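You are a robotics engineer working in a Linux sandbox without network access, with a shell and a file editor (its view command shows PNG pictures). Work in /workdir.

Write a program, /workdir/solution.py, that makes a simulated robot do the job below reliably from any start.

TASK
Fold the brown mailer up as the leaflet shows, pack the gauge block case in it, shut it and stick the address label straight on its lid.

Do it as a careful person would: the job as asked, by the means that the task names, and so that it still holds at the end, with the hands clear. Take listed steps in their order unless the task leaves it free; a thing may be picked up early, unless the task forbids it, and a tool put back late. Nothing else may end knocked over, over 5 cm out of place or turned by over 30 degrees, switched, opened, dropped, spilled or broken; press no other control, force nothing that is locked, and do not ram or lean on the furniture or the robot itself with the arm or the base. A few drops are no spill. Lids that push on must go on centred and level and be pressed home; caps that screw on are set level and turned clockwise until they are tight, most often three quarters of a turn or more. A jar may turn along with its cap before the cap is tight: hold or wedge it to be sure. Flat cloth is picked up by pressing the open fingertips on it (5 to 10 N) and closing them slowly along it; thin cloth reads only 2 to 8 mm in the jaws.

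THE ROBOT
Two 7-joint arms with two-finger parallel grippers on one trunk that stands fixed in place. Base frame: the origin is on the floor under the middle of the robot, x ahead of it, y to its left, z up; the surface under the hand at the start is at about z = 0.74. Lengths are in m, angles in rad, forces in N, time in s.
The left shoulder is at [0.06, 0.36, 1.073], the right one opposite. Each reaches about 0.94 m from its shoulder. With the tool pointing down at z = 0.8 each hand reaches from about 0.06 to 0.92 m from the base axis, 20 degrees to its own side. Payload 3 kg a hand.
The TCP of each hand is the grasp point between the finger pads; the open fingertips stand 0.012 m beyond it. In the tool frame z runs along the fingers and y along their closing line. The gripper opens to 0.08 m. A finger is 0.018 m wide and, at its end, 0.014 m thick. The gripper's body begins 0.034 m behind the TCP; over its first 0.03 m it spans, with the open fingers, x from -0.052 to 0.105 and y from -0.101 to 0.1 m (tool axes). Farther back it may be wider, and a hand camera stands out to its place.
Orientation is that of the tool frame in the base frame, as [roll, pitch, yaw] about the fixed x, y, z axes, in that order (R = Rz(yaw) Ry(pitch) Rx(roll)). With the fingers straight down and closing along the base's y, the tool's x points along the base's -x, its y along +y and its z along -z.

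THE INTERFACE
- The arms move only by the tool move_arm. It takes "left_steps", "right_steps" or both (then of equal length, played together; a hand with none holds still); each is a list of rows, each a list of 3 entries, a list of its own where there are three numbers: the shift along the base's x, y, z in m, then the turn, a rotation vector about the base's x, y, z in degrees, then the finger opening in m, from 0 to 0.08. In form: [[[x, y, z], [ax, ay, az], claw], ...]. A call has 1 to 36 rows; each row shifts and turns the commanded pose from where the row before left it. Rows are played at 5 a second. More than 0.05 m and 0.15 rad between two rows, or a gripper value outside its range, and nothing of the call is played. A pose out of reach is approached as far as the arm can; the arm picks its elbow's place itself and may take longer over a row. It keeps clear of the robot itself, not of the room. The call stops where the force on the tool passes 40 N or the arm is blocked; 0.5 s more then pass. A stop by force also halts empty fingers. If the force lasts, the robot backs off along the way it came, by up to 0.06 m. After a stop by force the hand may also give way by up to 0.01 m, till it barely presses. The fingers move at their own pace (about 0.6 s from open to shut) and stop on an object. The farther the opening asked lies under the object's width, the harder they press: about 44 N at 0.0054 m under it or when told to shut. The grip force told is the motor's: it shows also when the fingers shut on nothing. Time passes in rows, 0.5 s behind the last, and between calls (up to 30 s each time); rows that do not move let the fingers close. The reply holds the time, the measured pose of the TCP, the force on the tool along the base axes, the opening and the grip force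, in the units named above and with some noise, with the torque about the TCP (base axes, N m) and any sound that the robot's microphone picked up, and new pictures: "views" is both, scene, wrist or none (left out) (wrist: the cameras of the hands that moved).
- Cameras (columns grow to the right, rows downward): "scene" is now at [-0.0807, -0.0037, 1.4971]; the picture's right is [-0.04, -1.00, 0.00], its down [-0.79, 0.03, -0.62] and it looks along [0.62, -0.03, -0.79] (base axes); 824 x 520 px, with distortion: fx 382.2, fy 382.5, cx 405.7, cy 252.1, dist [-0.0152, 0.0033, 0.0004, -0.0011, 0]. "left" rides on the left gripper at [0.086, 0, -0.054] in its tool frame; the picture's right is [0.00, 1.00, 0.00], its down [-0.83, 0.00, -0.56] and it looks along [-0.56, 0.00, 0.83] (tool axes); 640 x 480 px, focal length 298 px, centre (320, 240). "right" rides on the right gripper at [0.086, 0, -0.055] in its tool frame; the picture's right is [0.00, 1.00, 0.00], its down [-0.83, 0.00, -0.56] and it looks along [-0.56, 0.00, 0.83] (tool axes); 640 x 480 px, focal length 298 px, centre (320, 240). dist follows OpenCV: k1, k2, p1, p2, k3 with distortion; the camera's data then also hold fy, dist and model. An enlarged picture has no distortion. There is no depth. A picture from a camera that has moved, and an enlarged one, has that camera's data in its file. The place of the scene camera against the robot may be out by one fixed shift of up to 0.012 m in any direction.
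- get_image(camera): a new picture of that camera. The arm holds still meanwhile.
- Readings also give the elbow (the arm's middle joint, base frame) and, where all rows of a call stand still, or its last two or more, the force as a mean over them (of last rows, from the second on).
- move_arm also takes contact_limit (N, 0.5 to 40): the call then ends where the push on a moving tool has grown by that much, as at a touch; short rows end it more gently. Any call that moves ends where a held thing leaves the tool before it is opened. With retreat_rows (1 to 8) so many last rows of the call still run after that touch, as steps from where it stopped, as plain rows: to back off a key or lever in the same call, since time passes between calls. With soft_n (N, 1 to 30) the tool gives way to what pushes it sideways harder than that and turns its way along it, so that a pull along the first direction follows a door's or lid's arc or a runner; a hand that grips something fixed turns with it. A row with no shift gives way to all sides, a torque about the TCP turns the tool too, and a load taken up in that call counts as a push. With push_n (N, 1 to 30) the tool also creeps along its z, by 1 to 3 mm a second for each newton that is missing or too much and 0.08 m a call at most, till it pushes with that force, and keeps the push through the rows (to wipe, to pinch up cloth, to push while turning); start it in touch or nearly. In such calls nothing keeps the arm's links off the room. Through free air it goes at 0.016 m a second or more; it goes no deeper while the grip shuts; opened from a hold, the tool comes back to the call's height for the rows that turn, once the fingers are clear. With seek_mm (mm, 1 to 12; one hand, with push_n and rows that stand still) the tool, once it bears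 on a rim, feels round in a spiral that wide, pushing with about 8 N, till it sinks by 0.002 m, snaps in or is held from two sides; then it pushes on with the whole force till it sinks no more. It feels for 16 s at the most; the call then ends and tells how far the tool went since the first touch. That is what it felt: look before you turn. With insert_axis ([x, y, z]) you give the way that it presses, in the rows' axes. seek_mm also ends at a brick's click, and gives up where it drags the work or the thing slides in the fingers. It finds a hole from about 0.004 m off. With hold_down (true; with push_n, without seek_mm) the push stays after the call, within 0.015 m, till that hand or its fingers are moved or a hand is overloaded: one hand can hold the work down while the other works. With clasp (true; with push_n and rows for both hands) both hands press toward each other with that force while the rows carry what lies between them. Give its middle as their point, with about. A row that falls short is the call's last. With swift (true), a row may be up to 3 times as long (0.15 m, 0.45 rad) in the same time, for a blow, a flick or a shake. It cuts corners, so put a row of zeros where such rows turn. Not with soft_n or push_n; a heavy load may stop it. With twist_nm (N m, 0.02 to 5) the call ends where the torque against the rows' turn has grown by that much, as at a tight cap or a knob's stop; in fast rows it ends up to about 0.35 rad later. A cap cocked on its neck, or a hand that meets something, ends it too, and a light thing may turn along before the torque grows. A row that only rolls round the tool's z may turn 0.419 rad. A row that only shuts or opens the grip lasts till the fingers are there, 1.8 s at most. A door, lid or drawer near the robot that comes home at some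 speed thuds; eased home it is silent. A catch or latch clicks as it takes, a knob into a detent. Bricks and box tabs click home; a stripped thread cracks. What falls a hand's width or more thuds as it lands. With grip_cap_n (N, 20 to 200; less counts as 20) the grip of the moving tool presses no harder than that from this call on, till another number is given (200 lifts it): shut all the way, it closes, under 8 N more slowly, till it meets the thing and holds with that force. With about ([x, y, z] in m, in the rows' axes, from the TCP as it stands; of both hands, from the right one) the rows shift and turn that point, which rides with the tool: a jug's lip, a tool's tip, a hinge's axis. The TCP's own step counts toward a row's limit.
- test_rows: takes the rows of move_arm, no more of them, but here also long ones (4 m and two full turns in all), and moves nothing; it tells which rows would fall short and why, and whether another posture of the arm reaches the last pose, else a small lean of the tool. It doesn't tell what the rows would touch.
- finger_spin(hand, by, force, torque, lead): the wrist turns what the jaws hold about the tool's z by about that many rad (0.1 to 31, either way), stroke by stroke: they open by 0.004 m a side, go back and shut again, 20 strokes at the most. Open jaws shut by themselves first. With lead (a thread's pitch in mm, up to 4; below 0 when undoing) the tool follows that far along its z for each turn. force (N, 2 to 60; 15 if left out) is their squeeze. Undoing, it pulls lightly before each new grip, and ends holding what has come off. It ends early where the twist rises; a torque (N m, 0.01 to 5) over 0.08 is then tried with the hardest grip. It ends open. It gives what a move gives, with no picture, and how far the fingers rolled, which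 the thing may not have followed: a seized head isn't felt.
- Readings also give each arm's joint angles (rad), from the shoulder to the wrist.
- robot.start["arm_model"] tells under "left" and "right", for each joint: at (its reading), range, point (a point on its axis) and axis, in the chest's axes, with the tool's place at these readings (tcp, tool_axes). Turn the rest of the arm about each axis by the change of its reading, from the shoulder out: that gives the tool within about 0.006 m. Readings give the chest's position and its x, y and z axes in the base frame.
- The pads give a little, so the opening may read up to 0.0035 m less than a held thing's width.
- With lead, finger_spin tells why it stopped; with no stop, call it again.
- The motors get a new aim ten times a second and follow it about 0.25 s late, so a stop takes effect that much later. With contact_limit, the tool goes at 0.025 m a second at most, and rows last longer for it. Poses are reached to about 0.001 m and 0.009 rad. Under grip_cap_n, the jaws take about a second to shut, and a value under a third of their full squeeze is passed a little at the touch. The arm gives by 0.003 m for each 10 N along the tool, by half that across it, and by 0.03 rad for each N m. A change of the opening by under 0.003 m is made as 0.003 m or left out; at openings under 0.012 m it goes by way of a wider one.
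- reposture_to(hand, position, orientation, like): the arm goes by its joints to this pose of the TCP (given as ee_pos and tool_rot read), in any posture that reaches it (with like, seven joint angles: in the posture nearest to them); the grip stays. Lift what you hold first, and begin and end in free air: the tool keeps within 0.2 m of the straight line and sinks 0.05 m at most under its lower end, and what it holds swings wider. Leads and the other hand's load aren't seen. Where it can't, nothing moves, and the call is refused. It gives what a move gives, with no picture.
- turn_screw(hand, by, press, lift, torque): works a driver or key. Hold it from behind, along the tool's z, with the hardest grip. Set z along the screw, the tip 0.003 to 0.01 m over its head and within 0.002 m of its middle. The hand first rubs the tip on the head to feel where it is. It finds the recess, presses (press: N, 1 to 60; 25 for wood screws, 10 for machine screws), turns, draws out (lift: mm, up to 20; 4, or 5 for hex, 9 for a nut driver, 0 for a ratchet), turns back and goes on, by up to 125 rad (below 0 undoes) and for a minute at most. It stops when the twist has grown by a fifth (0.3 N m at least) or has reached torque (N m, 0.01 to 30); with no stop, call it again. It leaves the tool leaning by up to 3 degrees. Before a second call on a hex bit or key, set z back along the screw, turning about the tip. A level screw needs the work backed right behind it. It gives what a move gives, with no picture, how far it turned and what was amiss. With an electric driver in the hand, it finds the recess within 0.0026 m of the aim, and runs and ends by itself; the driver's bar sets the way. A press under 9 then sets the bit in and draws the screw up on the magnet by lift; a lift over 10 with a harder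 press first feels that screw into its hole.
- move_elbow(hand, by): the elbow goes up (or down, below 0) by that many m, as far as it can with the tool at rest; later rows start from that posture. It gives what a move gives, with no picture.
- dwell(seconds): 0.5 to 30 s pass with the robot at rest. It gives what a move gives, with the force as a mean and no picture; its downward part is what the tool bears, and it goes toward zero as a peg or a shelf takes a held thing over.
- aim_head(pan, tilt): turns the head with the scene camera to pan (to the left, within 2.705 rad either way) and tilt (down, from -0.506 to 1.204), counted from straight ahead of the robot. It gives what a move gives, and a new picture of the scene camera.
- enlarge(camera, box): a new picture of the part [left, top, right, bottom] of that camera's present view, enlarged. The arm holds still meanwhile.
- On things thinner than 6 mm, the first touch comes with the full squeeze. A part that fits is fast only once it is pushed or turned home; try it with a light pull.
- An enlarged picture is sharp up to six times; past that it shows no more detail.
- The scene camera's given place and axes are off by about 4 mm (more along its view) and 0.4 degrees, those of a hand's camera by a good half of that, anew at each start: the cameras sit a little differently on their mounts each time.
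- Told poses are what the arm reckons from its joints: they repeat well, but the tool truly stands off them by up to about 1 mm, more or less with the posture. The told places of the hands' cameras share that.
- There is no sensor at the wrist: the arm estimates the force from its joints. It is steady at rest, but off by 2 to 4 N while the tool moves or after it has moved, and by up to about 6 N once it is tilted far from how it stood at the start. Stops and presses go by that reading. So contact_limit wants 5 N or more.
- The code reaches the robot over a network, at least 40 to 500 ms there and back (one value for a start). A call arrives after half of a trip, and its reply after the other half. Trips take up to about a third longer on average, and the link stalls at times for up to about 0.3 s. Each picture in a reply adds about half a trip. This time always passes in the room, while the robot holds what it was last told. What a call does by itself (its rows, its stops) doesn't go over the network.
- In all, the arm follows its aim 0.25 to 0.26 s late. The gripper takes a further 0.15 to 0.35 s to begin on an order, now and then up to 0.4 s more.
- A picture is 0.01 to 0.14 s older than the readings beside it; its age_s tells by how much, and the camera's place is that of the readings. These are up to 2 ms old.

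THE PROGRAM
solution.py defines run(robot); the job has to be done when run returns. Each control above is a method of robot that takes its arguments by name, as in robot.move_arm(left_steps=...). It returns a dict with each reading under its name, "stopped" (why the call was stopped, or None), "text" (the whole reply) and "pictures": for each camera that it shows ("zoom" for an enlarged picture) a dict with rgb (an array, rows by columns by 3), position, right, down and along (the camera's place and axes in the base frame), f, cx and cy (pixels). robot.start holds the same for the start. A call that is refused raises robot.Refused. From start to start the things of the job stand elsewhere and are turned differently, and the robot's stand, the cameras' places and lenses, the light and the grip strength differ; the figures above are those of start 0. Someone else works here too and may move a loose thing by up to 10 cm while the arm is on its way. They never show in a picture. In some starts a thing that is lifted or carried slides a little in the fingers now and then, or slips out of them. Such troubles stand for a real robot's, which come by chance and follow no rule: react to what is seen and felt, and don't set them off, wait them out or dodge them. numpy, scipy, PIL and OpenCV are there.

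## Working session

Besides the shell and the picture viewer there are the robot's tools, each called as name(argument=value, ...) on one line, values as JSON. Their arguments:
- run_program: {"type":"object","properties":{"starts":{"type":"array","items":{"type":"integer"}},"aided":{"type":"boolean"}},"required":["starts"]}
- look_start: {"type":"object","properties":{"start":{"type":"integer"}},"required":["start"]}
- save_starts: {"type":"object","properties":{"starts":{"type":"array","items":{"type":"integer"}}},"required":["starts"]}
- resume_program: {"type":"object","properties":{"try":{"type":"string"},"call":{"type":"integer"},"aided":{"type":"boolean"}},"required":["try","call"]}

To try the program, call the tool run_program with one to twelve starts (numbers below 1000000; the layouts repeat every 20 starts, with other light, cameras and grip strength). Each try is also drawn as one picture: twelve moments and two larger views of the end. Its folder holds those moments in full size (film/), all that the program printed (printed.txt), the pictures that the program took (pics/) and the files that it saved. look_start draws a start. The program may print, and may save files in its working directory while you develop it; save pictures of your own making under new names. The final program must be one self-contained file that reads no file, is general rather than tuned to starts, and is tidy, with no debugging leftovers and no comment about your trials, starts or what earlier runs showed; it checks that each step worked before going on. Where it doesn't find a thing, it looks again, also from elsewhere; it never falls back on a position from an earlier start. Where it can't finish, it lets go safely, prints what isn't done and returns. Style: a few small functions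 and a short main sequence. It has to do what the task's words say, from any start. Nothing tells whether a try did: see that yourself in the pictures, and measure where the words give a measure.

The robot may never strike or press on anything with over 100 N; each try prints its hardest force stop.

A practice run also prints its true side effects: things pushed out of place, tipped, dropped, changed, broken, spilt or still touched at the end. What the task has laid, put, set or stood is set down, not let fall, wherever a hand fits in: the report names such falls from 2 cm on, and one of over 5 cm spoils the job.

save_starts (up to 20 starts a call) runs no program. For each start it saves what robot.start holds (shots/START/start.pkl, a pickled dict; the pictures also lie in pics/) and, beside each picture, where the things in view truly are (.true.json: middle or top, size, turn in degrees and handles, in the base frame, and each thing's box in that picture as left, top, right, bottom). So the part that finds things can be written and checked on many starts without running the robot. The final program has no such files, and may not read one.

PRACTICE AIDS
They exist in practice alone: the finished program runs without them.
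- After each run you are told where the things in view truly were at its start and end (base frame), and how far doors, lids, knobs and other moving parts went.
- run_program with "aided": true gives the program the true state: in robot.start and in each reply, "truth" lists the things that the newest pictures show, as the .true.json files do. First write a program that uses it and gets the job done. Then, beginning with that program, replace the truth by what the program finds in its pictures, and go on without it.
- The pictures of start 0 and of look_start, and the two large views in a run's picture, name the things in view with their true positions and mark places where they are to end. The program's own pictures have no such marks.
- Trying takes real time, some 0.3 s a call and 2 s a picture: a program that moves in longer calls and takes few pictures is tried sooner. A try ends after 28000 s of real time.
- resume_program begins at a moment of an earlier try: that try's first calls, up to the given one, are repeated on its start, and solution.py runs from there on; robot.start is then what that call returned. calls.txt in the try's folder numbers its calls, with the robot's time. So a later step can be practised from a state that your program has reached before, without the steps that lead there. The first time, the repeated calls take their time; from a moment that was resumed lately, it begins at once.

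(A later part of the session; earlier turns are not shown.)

```bash
cd /workdir; ls; wc -l dev/*.py; cat dev/lib.py
```

```text
dev
pics
runs
shots
solution.py
start0
   15 dev/arm.py
   94 dev/geo.py
   17 dev/hand.py
   23 dev/layouts.py
  223 dev/lib.py
   13 dev/list.py
   13 dev/list2.py
   19 dev/mont.py
   25 dev/rect.py
  183 dev/steps.py
   11 dev/tmp.py
  636 total
import numpy as np, json, pickle, cv2, time
from scipy.spatial.transform import Rotation as Rot
np.set_printoptions(precision=4,suppress=True,linewidth=200)
def Rz(d): return Rot.from_euler('z',d,degrees=True)
def Ry(d): return Rot.from_euler('y',d,degrees=True)
def Rx(d): return Rot.from_euler('x',d,degrees=True)
DOWN=Rot.from_euler('xyz',[np.pi,0,np.pi])
def axes(z,y):
    z=np.array(z,float);z/=np.linalg.norm(z);y=np.array(y,float);y-=z*(y@z);y/=np.linalg.norm(y)
    return Rot.from_matrix(np.c_[np.cross(y,z),y,z])
class Bot:
    strict=True
    def __init__(s,robot):
        s.r=robot; s.st=robot.start; s.T={}; s.cmd={}; s.w={}
        for h in ('left','right'):
            s.sync(h); s.w[h]=s.st[h+'_gripper_width']
            if s.w[h]<0.003: s.w[h]=0.0
            s.w[h]=min(s.w[h],0.08)
        s.note(s.st)
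    def pose(s,h): return np.array(s.st[h+'_ee_pos']),Rot.from_euler('xyz',s.st[h+'_tool_rot'])
    def sync(s,h): s.cmd[h]=s.pose(h)
    def note(s,st):
        if 'left_ee_pos' in st: s.st=st
        for t in st.get('truth') or []: s.T[t['name']]=t
        return st
    def rows(s,h,way,v,wr=0.12):
        p0,R0=s.cmd[h]; w=s.w[h]; out=[]
        for p,R,wn in way:
            p=p0 if p is None else np.array(p,float); R=R0 if R is None else R; w=w if wn is None else wn
            d=p-p0; rv=(R*R0.inv()).as_rotvec()
            n=int(max(1,np.ceil(np.linalg.norm(d)/v-1e-6),np.ceil(np.linalg.norm(rv)/wr-1e-6)))
            out+=[[list(map(float,d/n)),list(map(float,np.degrees(rv/n))),float(w)]]*n
            p0,R0=p,R
        return out,(p0,R0),w
    def move(s,left=None,right=None,v=0.04,views=None,**kw):
        rows={};end={}
        for h,way in (('left',left),('right',right)):
            if way is None: continue
            if isinstance(way,tuple): way=[way]
            way=[tuple(x)+(None,)*(3-len(x)) for x in way]
            rows[h],end[h],s.w[h]=s.rows(h,way,v)
        n=max(map(len,rows.values()))
        for h in rows: rows[h]=rows[h]+[[[0,0,0],[0,0,0],float(s.w[h])]]*(n-len(rows[h]))
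        for i in range(0,n,36):
            a={h+'_steps':r[i:i+36] for h,r in rows.items()}
            if views and i+36>=n: a['views']=views
            st=s.note(s.r.move_arm(**a,**kw))
            if st['stopped']:
                print('STOPPED',st['stopped'][:90])
                s.note(s.r.dwell(seconds=1))
                for h in ("left","right"): s.sync(h)
                if s.strict and 'held thing' not in st['stopped']: raise SystemError('stopped')
                return st
        for h in rows:
            s.cmd[h]=end[h]
            if 'push_n' in kw or 'soft_n' in kw: s.sync(h)
            p,R=s.pose(h); e=p-end[h][0]; a=np.degrees((R*end[h][1].inv()).magnitude())
            why=[l[:200] for l in st['text'].split('\n') if 'reach' in l or 'meet' in l or 'short' in l]
            if why or np.linalg.norm(e)>0.016 or a>3:
                print('OFF',h,e,round(a,1),why)
                if why: q(s); raise SystemError('blocked')
        return st
    def show(s,tag=''):
        for h in ('left','right'):
            print(tag,h,np.array(s.st[h+'_ee_pos']),'F',s.st[h+'_contact_force'],'w',s.st[h+'_gripper_width'],'q',s.st[h+'_joint angles'])
    def px(s,P,cam):
        d=np.array(P)-cam['position']; z=d@cam['along']
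        return np.array([cam['cx']+cam['f']*(d@cam['right'])/z,cam['cy']+cam['f']*(d@cam['down'])/z])
    def zoom(s,P,r,camera='scene'):
        if camera=='scene':
            cam=getattr(s,'scene',None) or s.r.start['pictures'].get('scene')
            if cam is None: cam=s.note(s.r.get_image(camera='scene'))['pictures']['scene']
            s.scene=cam
        else:
            p,R=s.pose(camera)
            cam=dict(position=p+R.apply([0.086,0,-0.0545]),right=R.apply([0,1,0]),down=R.apply([-.8274,0,-.5616]),along=R.apply([-.5616,0,.8274]),f=298.2,cx=320,cy=240)
        W,H=(824,520) if camera=='scene' else (640,480)
        u=s.px(P,cam); k=min(cam['f']*r/np.linalg.norm(np.array(P)-cam['position']),H/2-1); kw=k*W/H
        u=np.clip(u,[kw,k],[W-kw,H-k])
        return s.note(s.r.enlarge(camera=camera,box=[int(u[0]-kw),int(u[1]-k),int(u[0]+kw),int(u[1]+k)]))
    def angles(s,tag=''):
        print(tag,{t['name'][13:]:t['now'] for t in s.st.get('truth',[]) if 'now' in t},[(t['centre'],t['yaw'],t['tilt']) for t in s.st.get('truth',[]) if t['name']=='brown mailer'])
class Frame:
    def __init__(s,c,yaw): s.c=np.array([c[0],c[1],0.74]); s.R=Rz(yaw); s.yaw=yaw
    def p(s,x,y,z): return s.c+s.R.apply(np.array([x,y,z])/1000)
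    def inv(s,P): return s.R.inv().apply(np.array(P)-s.c)*1000
    def d(s,x,y,z): return s.R.apply([x,y,z])
def boxframe(b):
    t=b.T['brown mailer']; return Frame(t['centre'],t['yaw'])
def tool(F,cam,lean=(0,0)):
    """cam: direction (deg, box frame) of the camera side; lean: (dir deg, angle deg) of the body"""
    R=Rz(cam-180)*DOWN
    a=np.radians(lean[0]); L=Rot.from_rotvec(np.radians(lean[1])*np.array([-np.sin(a),np.cos(a),0]))
    return F.R*L*R
_LOG=open('log.txt','w')
def print(*a):
    _LOG.write(' '.join(str(np.round(x,1)) if isinstance(x,np.ndarray) and np.abs(x).max()>1.5 else str(x) for x in a)+'\n'); _LOG.flush()
def short(n): return ''.join(w[0] for w in n[13:].split()).upper()
def _angles(s,tag=''):
    print(tag,' '.join(f"{short(t['name'])}={t['now']:.0f}" for t in sorted(s.st.get('truth',[]),key=lambda t:t['name']) if 'now' in t),*[(t['centre'],t['yaw'],t['tilt']) for t in s.st.get('truth',[]) if t['name']=='brown mailer'])
Bot.angles=_angles
def rep(b,F,tag=''):
    st=b.st
    print(tag,*[x for h in ('left','right') for x in (h[0].upper(),F.inv(st[h+'_ee_pos']),'f',np.round(F.R.inv().apply(st[h+'_contact_force']),1))])
def split(h,R):
    z=R.apply([0,0,1]); ax=np.cross([0,0,-1],z); n=np.linalg.norm(ax)
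    lean=ax/max(n,1e-9)*np.arctan2(n,-z[2])
    x=(Rot.from_rotvec(lean).inv()*R).apply([1,0,0]); a=np.degrees(np.arctan2(x[1],x[0]))
    lo=-60 if h=='left' else 60
    return np.r_[lean,np.radians((a-lo)%360+lo)]
def join(u): return Rot.from_rotvec(u[:3])*Rot.from_euler('z',u[3]-np.pi)*DOWN
def _rows(s,h,way,v,wr=0.12):
    p0,R0=s.cmd[h]; w=s.w[h]; out=[]
    for p,R,wn in way:
        p=p0 if p is None else np.array(p,float); R=R0 if R is None else R; w=w if wn is None else wn
        d=p-p0; u0,u1=split(h,R0),split(h,R)
        n=int(max(1,np.ceil(np.linalg.norm(d)/v-1e-6),np.ceil((np.linalg.norm((u1-u0)[:3])+abs(u1[3]-u0[3]))/wr-1e-6)))
        for k in range(n):
            rv=(join(u0+(u1-u0)*(k+1)/n)*join(u0+(u1-u0)*k/n).inv()).as_rotvec()
            out.append([list(map(float,d/n)),list(map(float,np.degrees(rv))),float(w)])
        p0,R0=p,R
    return out,(p0,R0),w
Bot.rows=_rows
def ang(b,*names):
    d={short(t['name']):t['now'] for t in b.st.get('truth',[]) if 'now' in t}
    return ' '.join(f'{n}={d.get(n)}' for n in names)
def at(F,P,R,local): return F.p(*P)-R.apply(np.array(local)/1000)
def look(b,F,h=None):
    if h: b.zoom(F.p(0,30,20),0.3,h)
def press(b,F,h,x,y,R,w,z=2.5,depth=7,over=60):
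    xs=9*np.sign(-R.apply([1,0,0])[2]) if abs(R.apply([1,0,0])[2])>0.01 else 0
    P=lambda k:at(F,(x,y,z+k),R,(xs,0,12))
    b.move(**{h:[(P(over),R,w),(P(3),)]}); b.move(**{h:(P(-depth),)},v=0.001)
def up(b,h,d=0.06,w=None):
    b.move(**{h:(b.cmd[h][0]+[0,0,d],None,w)},v=0.02)
def force(b,F,h): return np.round(F.R.inv().apply(b.st[h+'_contact_force']),1)
def tip(b,F,h,local):
    p,R=b.pose(h); return F.inv(p+R.apply(np.array(local)/1000))
def boxpose(b):
    t=b.T['brown mailer']; return t['centre'],t['yaw'],t['tilt']
def arc(c,r,a,s):
    a=np.radians(a); return c+s*r*np.cos(a),1.25+r*np.sin(a)
def drag(b,h,x,y,yaw):
    F=boxframe(b); G=Frame((x,y),yaw)
    press(b,F,h,0,0,tool(F,270),0.08)
    b.move(**{h:(G.p(0,0,14.5-7),tool(G,270))},v=0.008); up(b,h)
    return boxframe(b)
def hold(b,F,h,x,y,R,w,lean=(0,0),z=2.8,fz=22,over=60):
    """lean: force wanted on the card (box frame)"""
    xs=9*np.sign(-R.apply([1,0,0])[2]) if abs(R.apply([1,0,0])[2])>0.01 else 0
    P=lambda k:at(F,(x,y,z+k),R,(xs,0,12))
    b.move(**{h:[(P(over),R,w),(P(3),)]}); b.move(**{h:(P(1.5),)},v=0.001); f0=force(b,F,h)
    b.move(**{h:(P(-3),)},v=0.001); want=np.r_[-np.array(lean),fz]
    for i in range(3):
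        f=force(b,F,h)-f0
        if abs(f[2]-fz)<2 and i: break
        b.move(**{h:(b.cmd[h][0]+F.d(*(0.28*(f-want)))/1000,)},v=0.001)
    print('hold',f0,force(b,F,h)-f0,F.inv(b.cmd[h][0])-F.inv(P(0)))
def face(F,R,d,w=0.0):
    """tool-local point of the fingertip's outer edge that leads along box direction d"""
    s=np.sign((F.R.inv()*R).apply([0,1,0])[:2]@np.array(d)); return (0,s*(13.8+w*500),12)
def A(b,n):
    v=ang(b,n).split('=')[1]; return np.nan if v=='None' else float(v)
def tilted(F,R0,p0,piv,deg):
    Q=Rot.from_rotvec(np.radians(deg)*F.d(-1,0,0)); c=F.p(*piv); return c+Q.apply(p0-c),Q*R0
_note=Bot.note
def note2(s,st):
    for l in st.get('text','').split('\n'):
        if l and not l.startswith(('clock','left_','right_','chest','head','left joints','right joints','stopped','taken')) and 'times; it has' not in l: print('   >>',l[:160])
    return _note(s,st)
Bot.note=note2

from scipy.optimize import least_squares
AM={'left': {'at': [0.19879, -0.05899, 0.08762, 2.26247, 0.00628, 0.93724, 0.28205], 'range': [[-2.86234, 2.86234], [-1.72788, 1.72788], [-2.86234, 2.86234], [0.10472, 3.03687], [-2.86234, 2.86234], [-0.57596, 3.12414], [-3.64774, 2.07694]], 'point': [[0.06, 0.36, 0.0], [0.06, 0.36, 0.0], [0.0417, 0.3637, 0.3155], [0.1207, 0.3404, 0.3203], [0.4648, 0.24, 0.1597], [0.4648, 0.24, 0.1597], [0.5494, 0.2155, 0.0527]], 'axis': [[0.0, 0.0, -1.0], [0.1974, 0.9803, 0.0], [0.0578, -0.0116, -0.9983], [0.2823, 0.9593, 0.0052], [-0.7744, 0.2247, 0.5915], [0.2787, 0.9604, 0.0001], [-0.0006, 0.0001, 1.0]], 'tcp': [0.5494, 0.2155, -0.0473], 'tool_axes': [[-1.0, 0.0004, -0.0006], [0.0004, 1.0, -0.0001], [0.0006, -0.0001, -1.0]]}, 'right': {'at': [0.20839, -0.28938, 0.15446, 2.44625, 0.05341, 0.98314, 0.32795], 'range': [[-2.86234, 2.86234], [-1.72788, 1.72788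], [-2.86234, 2.86234], [0.10472, 3.03687], [-2.86234, 2.86234], [-0.57596, 3.12414], [-3.64774, 2.07694]], 'point': [[0.06, -0.36, 0.0], [0.06, -0.36, 0.0], [-0.0282, -0.3787, 0.3029], [0.0456, -0.3501, 0.3261], [0.3899, -0.2286, 0.1814], [0.3899, -0.2286, 0.1814], [0.4732, -0.2004, 0.0743]], 'axis': [[0.0, 0.0, 1.0], [-0.2069, 0.9784, 0.0], [-0.2792, -0.059, 0.9584], [-0.3486, 0.9362, -0.0439], [0.7876, 0.2672, -0.5553], [-0.321, 0.9471, 0.0006], [-0.0012, 0.0002, -1.0]], 'tcp': [0.473, -0.2004, -0.0257], 'tool_axes': [[-1.0, 0.0012, 0.0012], [0.0012, 1.0, 0.0002], [-0.0012, 0.0002, -1.0]]}}
def fk(h,q):
    m=AM[h]; M=np.eye(3); t=np.zeros(3); P=[]; CH=np.array([0,0,1.073])
    for i in range(7):
        p=M@m['point'][i]+t; a=M@m['axis'][i]; P.append(p+CH)
        R=Rot.from_rotvec(a/np.linalg.norm(a)*(q[i]-m['at'][i])).as_matrix(); M=R@M; t=R@(t-p)+p
    return M@m['tcp']+t+CH,Rot.from_matrix(M@np.array(m['tool_axes']).T),np.array(P)
def ik(h,p,R,elbow=(0.2,0.6,1.22),seed=None):
    e=np.array(elbow)*[1,1 if h=='left' else -1,1]; lo,hi=np.array(AM[h]['range']).T
    def f(q):
        a,B,P=fk(h,q); return np.r_[100*(a-p),30*(B*R.inv()).as_rotvec(),P[3]-e]
    S=[least_squares(f,s,bounds=(lo+.05,hi-.05)) for s in ([seed] if seed is not None else [[-.9,.9,1.3,2.3,-.9,1.2,q7] for q7 in(-2.5,-.8,1.)])]
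    r=min(S,key=lambda r:r.cost); return r.x,np.abs(r.fun[:6]).max()
def posture(b,h,p,R,**k):
    qq,e=ik(h,np.array(p),R,**k)
    b.note(b.r.reposture_to(hand=h,position=list(map(float,p)),orientation=R.as_euler('xyz').tolist(),like=qq.tolist())); b.sync(h)
def chain(h,Q):
    m=AM[h]; n=len(Q); M=np.tile(np.eye(3),(n,1,1)); t=np.zeros((n,3)); P=[];Ax=[]
    for i in range(7):
        a=np.array(m['axis'][i]); a/=np.linalg.norm(a); c=np.array(m['point'][i])
        P.append(M@c+t); Ax.append(M@a)
        M=M@Rot.from_rotvec(np.outer(Q[:,i]-m['at'][i],a)).as_matrix(); t=P[-1]-M@c
    p=M@m['tcp']+t; P=np.stack(P,1); Ax=np.stack(Ax,1); CH=[0,0,1.073]
    return p+CH,M@np.array(m['tool_axes']).T,P+CH,np.concatenate([np.cross(Ax,p[:,None]-P),Ax],2).transpose(0,2,1)
def istep(h,Q,p,R,damp=1e-5,lim=9):
    a,M,P,J=chain(h,Q); e=np.c_[p-a,(R*Rot.from_matrix(M).inv()).as_rotvec()]; JJ=J@J.transpose(0,2,1)
    d=(J.transpose(0,2,1)@np.linalg.solve(JJ+damp*np.eye(6),e[...,None]))[...,0]
    return Q+d/np.maximum(1,np.abs(d).max(1,keepdims=True)/lim),np.linalg.norm(e,axis=1),P,JJ
def dense(h,way,v=.02):
    out=[way[0][:2]]
    for x in way[1:]:
        p0,R0=out[-1]; p=p0 if x[0] is None else np.array(x[0]); R=R0 if len(x)<2 or x[1] is None else x[1]; u0,u1=split(h,R0),split(h,R)
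        n=int(max(1,np.ceil(np.linalg.norm(p-p0)/v),np.ceil(np.linalg.norm(u1-u0)/.08)))
        out+=[(p0+(p-p0)*k/n,join(u0+(u1-u0)*k/n)) for k in range(1,n+1)]
    return out
def plan(h,way,verbose=False):
    way=dense(h,way); lo,hi=np.array(AM[h]['range']).T; s=1 if h=='left' else -1
    Q=np.array([[-.2-1.2*k,.3+1.2*k,.4+1.2*k,2.4,q5*k,q6,q7] for k in np.linspace(0,1,9) for q5,q6 in((-1.5,1),) for q7 in(-2.8,-1.5,0,1.4)])
    for i in range(25): Q,e,P,JJ=istep(h,Q,*way[0],1e-3 if i<18 else 1e-5,.3)
    Q=Q[e<1e-3]; Q0=Q.copy(); S=np.full((len(Q),4),9.)
    for p,R in way:
        for i in range(2): Q,e,P,JJ=istep(h,Q,p,R,lim=.3)
        S=np.minimum(S,np.c_[np.minimum(Q-lo,hi-Q).min(1)/.3,np.sqrt(np.linalg.eigvalsh(JJ)[:,0].clip(0))/.07,(s*P[:,3,1]-.2)/.15,(P[:,3,2]-1.0)/.1])
    k=np.argmax(S.min(1))
    if verbose: print('plan',h,np.round(Q0[k],2).tolist(),np.round(S[k],2).tolist(),np.round(Q[k],2).tolist())
    return Q0[k],S[k]
def prepare(b,h,way):
    """way[0] is a hover pose"""
    qq,S=plan(h,way,True); p,R=way[0][:2]
    b.note(b.r.reposture_to(hand=h,position=list(map(float,p)),orientation=R.as_euler('xyz').tolist(),like=qq.tolist())); b.sync(h)
```

```bash
cd /workdir; cat dev/steps.py; cat dev/mk.sh; cat dev/log.sh
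```

```text
PARK={'left':(0.40,0.40,1.02),'right':(0.40,-0.40,1.02)}
def OTHER(h): return 'left' if h=='right' else 'right'
def park(b,*hs):
    for h in hs:
        p=b.cmd[h][0]; 
    b.move(**{h:[(np.r_[b.cmd[h][0][:2],max(b.cmd[h][0][2],0.98)],),(PARK[h],Rz(-90 if h=='left' else 90)*DOWN)] for h in hs})
def L(b,F,t,h,T,*n): print(f"@{b.st['clock']}",t,ang(b,*n),tip(b,F,h,T),force(b,F,h),boxpose(b))
def front(b):
    F=boxframe(b); H,Pu='right','left'
    hold(b,F,H,45,56,tool(F,0,(0,27)),0.08,(0,-8),fz=25)
    mv=lambda way,**k:b.move(**{Pu:way},**k)
    R=tool(F,180); T=face(F,R,(0,1)); X=-24; z0=1.3
    P=lambda y,z:(at(F,(X,y,z),R,T),R,0.0)
    mv([P(-104,60),P(-104,4)]); mv(P(-104,z0),v=0.0007)
    b.zoom(F.p(-30,-70,20),0.12,Pu)
    mv([P(-101,z0),P(-96.5,z0+.7)],v=0.001)
    rad=lambda a:np.interp(a,[0,25,45,65,90],[44,44,45,45.5,46])
    Q=lambda a:P(*np.add(arc(-52.5,rad(a),a,-1),(0,.6)))
    mv([Q(a) for a in range(4,93,4)]); L(b,F,'up',Pu,T,'FW')
    mv([Q(a) for a in range(84,59,-8)]+[P(-95,36),P(-100,60)],v=0.008)
    up(b,H,0.012); F=boxframe(b); X=-30; R=tool(F,180)
    hold(b,F,H,55,88,tool(F,0,(0,27)),0.08,(0,-3),fz=20,over=12)
    Q=lambda a:P(*arc(-52.5,38,a,-1))
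    mv([P(-95,28),Q(48)],v=0.01)
    mv([Q(a) for a in range(52,157,4)]); b.note(b.r.dwell(seconds=6)); L(b,F,'over',Pu,T,'FW')
    mv([Q(a) for a in range(152,71,-8)]+[P(-70,80)],v=0.01); L(b,F,'rest',Pu,T,'FW','LFE')
    up(b,H,0.05); park(b,H)
def carry(b,x,y,yaw):
    F=boxframe(b); G=Frame((x,y),yaw); h='left'; a=np.radians(A(b,'FW')); y0=-52.5-40*np.cos(a)
    g=lambda F,z,w:(F.p(-35,y0,z),tool(F,180),w)
    b.move(left=[g(F,75,.04),g(F,40,.04)],v=0.015); b.move(left=[g(F,40,0)]*2)
    print('grip',b.st['left_gripper_width'])
    b.move(left=[g(F,46,0),g(G,46,0)],v=0.015); b.move(left=g(G,40.5,0),v=0.002); b.move(left=[g(G,40.5,0.03),g(G,40.5,0.03),g(G,90,.03)],v=0.015)
    print('carried',boxpose(b),ang(b,'FW'))
def back(b):
    F=boxframe(b); H,Pu='left','right'
    hold(b,F,H,-160,0,tool(F,180,(180,27)),0.06,(0,3),fz=20,over=100)
    mv=lambda way,**k:b.move(**{Pu:way},**k)
    R=tool(F,0); T=face(F,R,(0,-1)); X=-38; z0=1.3
    P=lambda y,z:(at(F,(X,y,z),R,T),R,0.0)
    mv([P(250,120),P(250,4)]); mv(P(250,z0),v=0.0007)
    b.zoom(F.p(-30,130,20),0.15,Pu); L(b,F,'down',Pu,T,'BW','L','TF')
    mv([P(247,z0),P(243.5,z0+.5)],v=0.001); L(b,F,'in',Pu,T,'BW','L','TF')
    rad=lambda a:np.interp(a,[0,20,50,96],[191.5,191,191,191.5])
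    Q=lambda a:P(*np.add(arc(52.5,rad(a),a,1),(0,.5)))
    for a0,a1,d in((0,10,1),(10,24,2),(24,60,3),(60,96,4)):
        mv([Q(a) for a in range(a0+d,a1+1,d)]); L(b,F,a1,Pu,T,'BW','L','TF')
    b.note(b.r.dwell(seconds=4))
    mv([P(*arc(52.5,191.5,a,1)) for a in range(90,35,-6)]+[P(225,130)]); L(b,F,'rest',Pu,T,'BW','L','TF')
def touch(F,P,n,R,w=0.0,side=0,depth=0):
    """pose in which the fingertip (side -1/+1: that finger alone) lies against the plane through P with normal n, centred on P"""
    n=np.array(n,float); m=(F.R.inv()*R).inv().apply(n)
    h=9*abs(m[0])+(6.9 if side else 13.8+w*500)*abs(m[1])+max(0,depth*m[2])
    return at(F,np.array(P)+n*h,R,(0,side*(w*500+6.9),12)),R,w
def wall(s,a,r,x):
    """point on the outer face of the front (s=-1) or back (s=1) wall, and its normal"""
    a=np.radians(a); n=np.array([0,s*np.sin(a),-np.cos(a)])
    return np.array([x,s*(52.5+r*np.cos(a)),1.4+r*np.sin(a)])+1.4*n,n
def tilt(b,top=42):
    F=boxframe(b); p0,R0=b.cmd['left']; p0=p0+[0,0,.001]
    hold(b,F,'right',62,74,tool(F,90,(60,14)),0.0,fz=22,over=70)
    Q=lambda a:tilted(F,R0,p0,(0,52.5,1.4),a)
    b.move(left=[Q(a) for a in range(2,top+1,2)]); b.note(b.r.dwell(seconds=4)); b.zoom(F.p(0,30,40),0.2); L(b,F,'tilted','left',(0,0,12),'BW','FW','L'); q(b)
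    b.move(left=[Q(a) for a in range(top-3,23,-3)])
    b.move(right=[(F.p(80,100,60),),(F.p(110,170,140),)],v=0.02)
    b.move(left=[Q(a) for a in range(21,-1,-3)]); let_go(b,'left'); b.zoom(F.p(0,30,40),0.2); L(b,F,'flat','left',(0,0,12),'BW','FW','L')
def back2(b):
    F=boxframe(b); Pu='right'; w=0.06; T=(0,0,12)
    mv=lambda way,**k:b.move(**{Pu:way},**k)
    def E(a):
        R=tool(F,90,(90,np.interp(a,[30,90],[0,35]))); y,z=arc(52.5,194.5,a,1); k=np.interp(a,[12,20,60,98],[30,30,22,18])
        return at(F,(10,y+1,z),R,(-9.5,0,12-k)),R,w
    R=tool(F,90,(90,35))
    def Q(a):
        p,_,_=touch(F,*wall(1,a,38,-15),R,w); return p-[0,0,np.interp(a,[110,130,156],[0,.001,.005])],R,w
    S=lambda a,r:touch(F,*wall(1,a,r,np.interp(r,[40,170],[-15,10])),R,w)
    p,R1,_=E(14); mv([(np.r_[p[:2]+F.d(0,.004,0)[:2],b.cmd[Pu][0][2]],R1,w),(p+F.d(0,.004,0),)],v=0.03); b.zoom(F.p(0,130,60),0.2)
    for a0,a1 in((14,32),(32,50),(50,74),(74,98)):
        mv([E(a) for a in range(a0+3,a1+1,3)]); L(b,F,a1,Pu,T,'BW','L','TF')
    q(b)
    mv([S(100,r) for r in range(172,40,-8)]+[Q(100)]); L(b,F,'slid',Pu,T,'BW','L','TF')
    for a0,a1 in((100,130),(130,144),(144,154)):
        mv([Q(a) for a in np.linspace(a0,a1,(a1-a0)//3+1)[1:]]); L(b,F,a1,Pu,T,'BW','L','LBE')
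    b.note(b.r.dwell(seconds=6)); L(b,F,a1,Pu,T,'BW','L','LBE'); b.zoom(F.p(0,0,40),0.22)
    mv([Q(a) for a in range(150,74,-5)]); mv([(F.p(-15,120,55),),(F.p(0,150,230),)],v=0.015); L(b,F,'rest',Pu,T,'BW','L','LBE')
def ear(sx,sy,e,r,z):
    e=np.radians(e); n=np.array([sx*np.sin(e),sy*np.cos(e),0])
    return np.array([sx*(85+r*np.cos(e)),sy*(52.5-r*np.sin(e)),z])+1.4*n,n
def mir(sx,a): return a if sx>0 else 540-a
def ears(b,sx,top=154):
    F=boxframe(b); h='right' if sx>0 else 'left'; mv=lambda way,**k:b.move(**{h:way},**k); n=h[0].upper(); T=(0,0,12)
    def Q(e):
        c=mir(sx,np.interp(e,[-30,0,45,90,130],[355,330,300,285,270])); return touch(F,*ear(sx,1,e,34,26),tool(F,c,(c,33)),0.08,sx,10)
    def Q2(e): return touch(F,*ear(sx,-1,e,37,14),tool(F,270,(mir(sx,np.interp(e,[-45,30],[290,340])),20)))
    for q,e0,nm,wl in((Q,-32,'BE','BW'),(Q2,-50,'FE','FW')):
        reach(b,h,q(e0)); b.zoom(F.p(sx*40,20,25),0.1)
        for a0,a1 in((e0,30),(30,90),(90,130),(130,top)):
            mv([q(a) for a in np.linspace(a0,a1,(a1-a0)//6+1)[1:]]); L(b,F,a1,h,T,n+nm,wl)
        b.note(b.r.dwell(seconds=5))
        mv([q(a) for a in range(top-8,79,-8)]); up(b,h,0.07); L(b,F,'rest',h,T,n+nm,wl)
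def grip_front(b,sx,a=87,X=52):
    F=boxframe(b); h='right' if sx>0 else 'left'; c=mir(sx,0); Q=Rx(90-a)
    R=F.R*Q*F.R.inv()*tool(F,c,(c,28)); P=lambda r:F.p(*(Q.apply([sx*(X+(r-36)*.53),0,r])+[0,-52.5,1.4]))
    b.move(**{h:[(np.r_[P(90)[:2],max(b.cmd[h][0][2],P(90)[2])],R,.03),(P(70),)]}); b.move(**{h:(P(36),)},v=0.01)
    b.move(**{h:[(None,None,0.0)]*2}); b.move(**{h:(P(36)-[0,0,.002],)},v=0.001); print('grip',b.st[h+'_gripper_width'],force(b,F,h),boxpose(b))
def let_go(b,h,w=0.03,d=0.06):
    b.move(**{h:(b.cmd[h][0]+[0,0,.0015],)}); b.move(**{h:[(None,None,w)]*2}); b.move(**{h:(b.cmd[h][0]-b.cmd[h][1].apply([0,0,d]),)},v=0.015)
def snd(b): return [l for l in b.st['text'].split('\n') if 'sound' in l.lower() or 'heard' in l.lower() or 'click' in l.lower()]
def side(b,sx):
    F=boxframe(b); h='right' if sx>0 else 'left'; n=h[0].upper(); mv=lambda way,**k:b.move(**{h:way},**k)
    R=tool(F,270); w=0.048; T=face(F,R,(-sx,0),w); Y=-24; z0=1.3
    P=lambda x,z:(at(F,(sx*x,Y,z),R,T),R,w)
    def lg(t): L(b,F,t,h,T,n+'OW',n+'WT',n+'IW',n+'FE',n+'BE','BW')
    mv([(np.r_[P(199,0)[0][:2],b.cmd[h][0][2]],R,w),P(199,4)]); mv(P(199,z0),v=0.0007)
    b.zoom(F.p(sx*100,10,25),0.1)
    mv([P(195,z0),P(190.5,z0+.6)],v=0.001); lg('in')
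    Q=lambda a:P(*np.add(arc(141,49,a,1),(0,.6)))
    mv([Q(a) for a in range(4,73,4)]); lg(72)
    mv([P(*arc(141,np.interp(a,[24,68],[60,50]),a,1)) for a in range(64,20,-8)]+[P(198,14)]); lg('rest')
    Q=lambda a:P(*np.add(arc(88,np.interp(a,[18,40],[101,97]),a,1),(1,-17)))
    mv([P(188,14)]+[Q(a) for a in range(20,41,2)],v=0.004); lg(40)
    mv([Q(a) for a in range(44,61,4)]); lg(60)
    Q=lambda a:P(*arc(88,np.interp(a,[54,110],[83,76]),a,1))
    for a0,a1,d in((54,82,4),(82,110,4)):
        mv([Q(a) for a in range(a0+d,a1+1,d)]); lg(a1)
    def Q(f,r,w=w):
        a=np.radians(f); u=np.array([-sx*np.sin(a),0,np.cos(a)]); nn=np.array([sx*np.cos(a),0,np.sin(a)]); a1=np.radians(min(f,90))
        return touch(F,np.array([sx*(88-6.7*np.sin(a1)),Y,50.7+6.7*np.cos(a1)])+r*u+1.4*nn,nn,R,w,sx)
    rr=lambda f:np.interp(f,[15,30,60,90,115],[35,34,31,35,36])
    for a0,a1 in((55,90),(90,115)):
        mv([Q(f,rr(f)) for f in range(a0+5,a1+1,5)]); lg(a1)
    b.zoom(F.p(sx*70,10,25),0.08)
    z1=F.inv(b.cmd[h][0])[2]
    for ws in((44,40,36),(32,28,24)):
        mv([(F.p(sx*(90-k/2),Y,np.interp(k,[24,48],[36,z1])),R,k/1000) for k in ws for _ in range(3)]); lg(ws[-1])
    seat(b,sx)
def sure(b,**k):
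    for i in range(4):
        st=b.move(**k)
        if not st['stopped']: return st
def seat(b,sx):
    F=boxframe(b); h='right' if sx>0 else 'left'; n=h[0].upper(); Y=-24; R=tool(F,270); mv=lambda way,**k:sure(b,**{h:way},**k)
    def lg(t): L(b,F,t,h,(0,0,12),n+'OW',n+'WT',n+'IW',n+'FE',n+'BE','BW'); print(b.st[h+'_gripper_width'],b.st[h+'_finger_force'])
    P=lambda a,z,w=None:(F.p(sx*85.3,Y,z),tool(F,270-sx*a),w)
    mv([P(0,24)],v=0.003)
    for w in (16,10): mv([(None,None,w/1000)]*3)
    for i in range(3):
        mv([P(0,10)],v=0.001); lg('press')
        if 'click' in b.st['text']: break
        mv([P(0,10,0)]*5,grip_cap_n=20); lg('cap')
        mv([P(a,10,0) for a in(2,4,2,0,-2,0)]); lg('wiggle')
        mv([P(1,9.6,0),P(1,9.4,.013),P(.5,9.2,.013),P(0,9,.013),P(0,9.5,.013),P(0,10,.013)]); lg('open moving')
        if 'click' in b.st['text']: break
    mv([P(0,21)],v=0.003); mv([P(0,10)],v=0.002); lg('again')
    mv([P(0,24)],v=0.003,grip_cap_n=200); mv([P(0,24,.02)]*2);mv([P(0,90)],v=.015); lg('done')
def hold_flap(b,sx):
    F=boxframe(b); h='right' if sx>0 else 'left'; c=mir(sx,0)
    hold(b,F,h,sx*160,0,tool(F,c,(c,27)),0.06,(0,0),fz=20,over=70)
def q(b,t=''):
    print(t,*[x for h in ('left','right') for x in (h[0],np.round(b.st[h+'_joint angles'],2).tolist(),np.round(b.st[h+'_elbow'],2).tolist())])

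def reach(b,h,pose,back=0.06,v=0.015):
    p,R,w=pose; pre=p-R.apply([0,0,back])
    b.move(**{h:[(np.r_[pre[:2],max(pre[2],b.cmd[h][0][2])],R,w),(pre,)]}); b.move(**{h:(p,)},v=v)
def ready(b,h,cam,lean=(0,0),X=230,Y=-20,w=None):
    F=boxframe(b); s=1 if h=='right' else -1
    b.move(**{h:[(np.r_[b.cmd[h][0][:2],max(b.cmd[h][0][2],0.97)],None,w),(F.p(s*X,Y,260),)]})
    posture(b,h,F.p(s*X,Y,260),tool(F,cam,lean),elbow=(0.2,0.58,1.25))
def wing(sx,e,r,z):
    e=np.radians(e); n=np.array([sx*np.sin(e),np.cos(e),0]); return np.array([sx*(77+r*np.cos(e)),53.5-r*np.sin(e),z])+1.4*n,n
def grip_tuck(b,sx,X=10,Y=54.5,press=2.5):
    F=boxframe(b); h='right' if sx>0 else 'left'; c=mir(sx,0); R=tool(F,c,(c,28))
    reach(b,h,(F.p(sx*X,Y,174),R,.035)); b.move(**{h:[(None,None,0.0)]*2}); b.move(**{h:(F.p(sx*X,Y,174-press),)},v=0.001)
    print('grip',b.st[h+'_gripper_width'],force(b,F,h),boxpose(b),ang(b,'L','TF'))
def wings(b,sx,top=156):
    F=boxframe(b); h='right' if sx>0 else 'left'; mv=lambda way,**k:b.move(**{h:way},**k); n=h[0].upper(); T=(0,0,12)
    def Q(e):
        c=mir(sx,np.interp(e,[30,150],[360,320])); return touch(F,*wing(sx,e,33,116),tool(F,c,(c,38)),0,0,12)
    reach(b,h,Q(-24)); b.zoom(F.p(sx*40,50,110),0.13)
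    for a0,a1 in((-24,12),(12,48),(48,90),(90,132),(132,top)):
        mv([Q(a) for a in np.linspace(a0,a1,(a1-a0)//6+1)[1:]]); L(b,F,a1,h,T,n+'LW','L','TF')
    b.note(b.r.dwell(seconds=5)); b.zoom(F.p(sx*40,50,110),0.13)
    mv([Q(a) for a in range(top-8,75,-8)]); mv((b.cmd[h][0]-b.cmd[h][1].apply([0,0,.06]),),v=.02); L(b,F,'rest',h,T,n+'LW','L','TF')
#!/bin/bash
cd /workdir; cat dev/lib.py dev/steps.py - > solution.py
#!/bin/bash
cd /workdir; d=${2:-$(ls -dt runs/* | head -1)}; date +%T; python3 - $d ${1:-220} <<'P'
import sys,re,glob
d=sys.argv[1]; C=[(int(l.split()[0]),float(l.split()[1])) for l in open(d+'/calls.txt') if l[0].isdigit()]
for l in open(glob.glob(d+'/**/log.txt',recursive=True)[0]):
    l=re.sub(r'@([\d.]+)',lambda m:'#%d'%min(C,key=lambda c:abs(c[1]-float(m[1])))[0],l.rstrip())
    print(re.sub(r' +',' ',l)[:int(sys.argv[2])])
P
```

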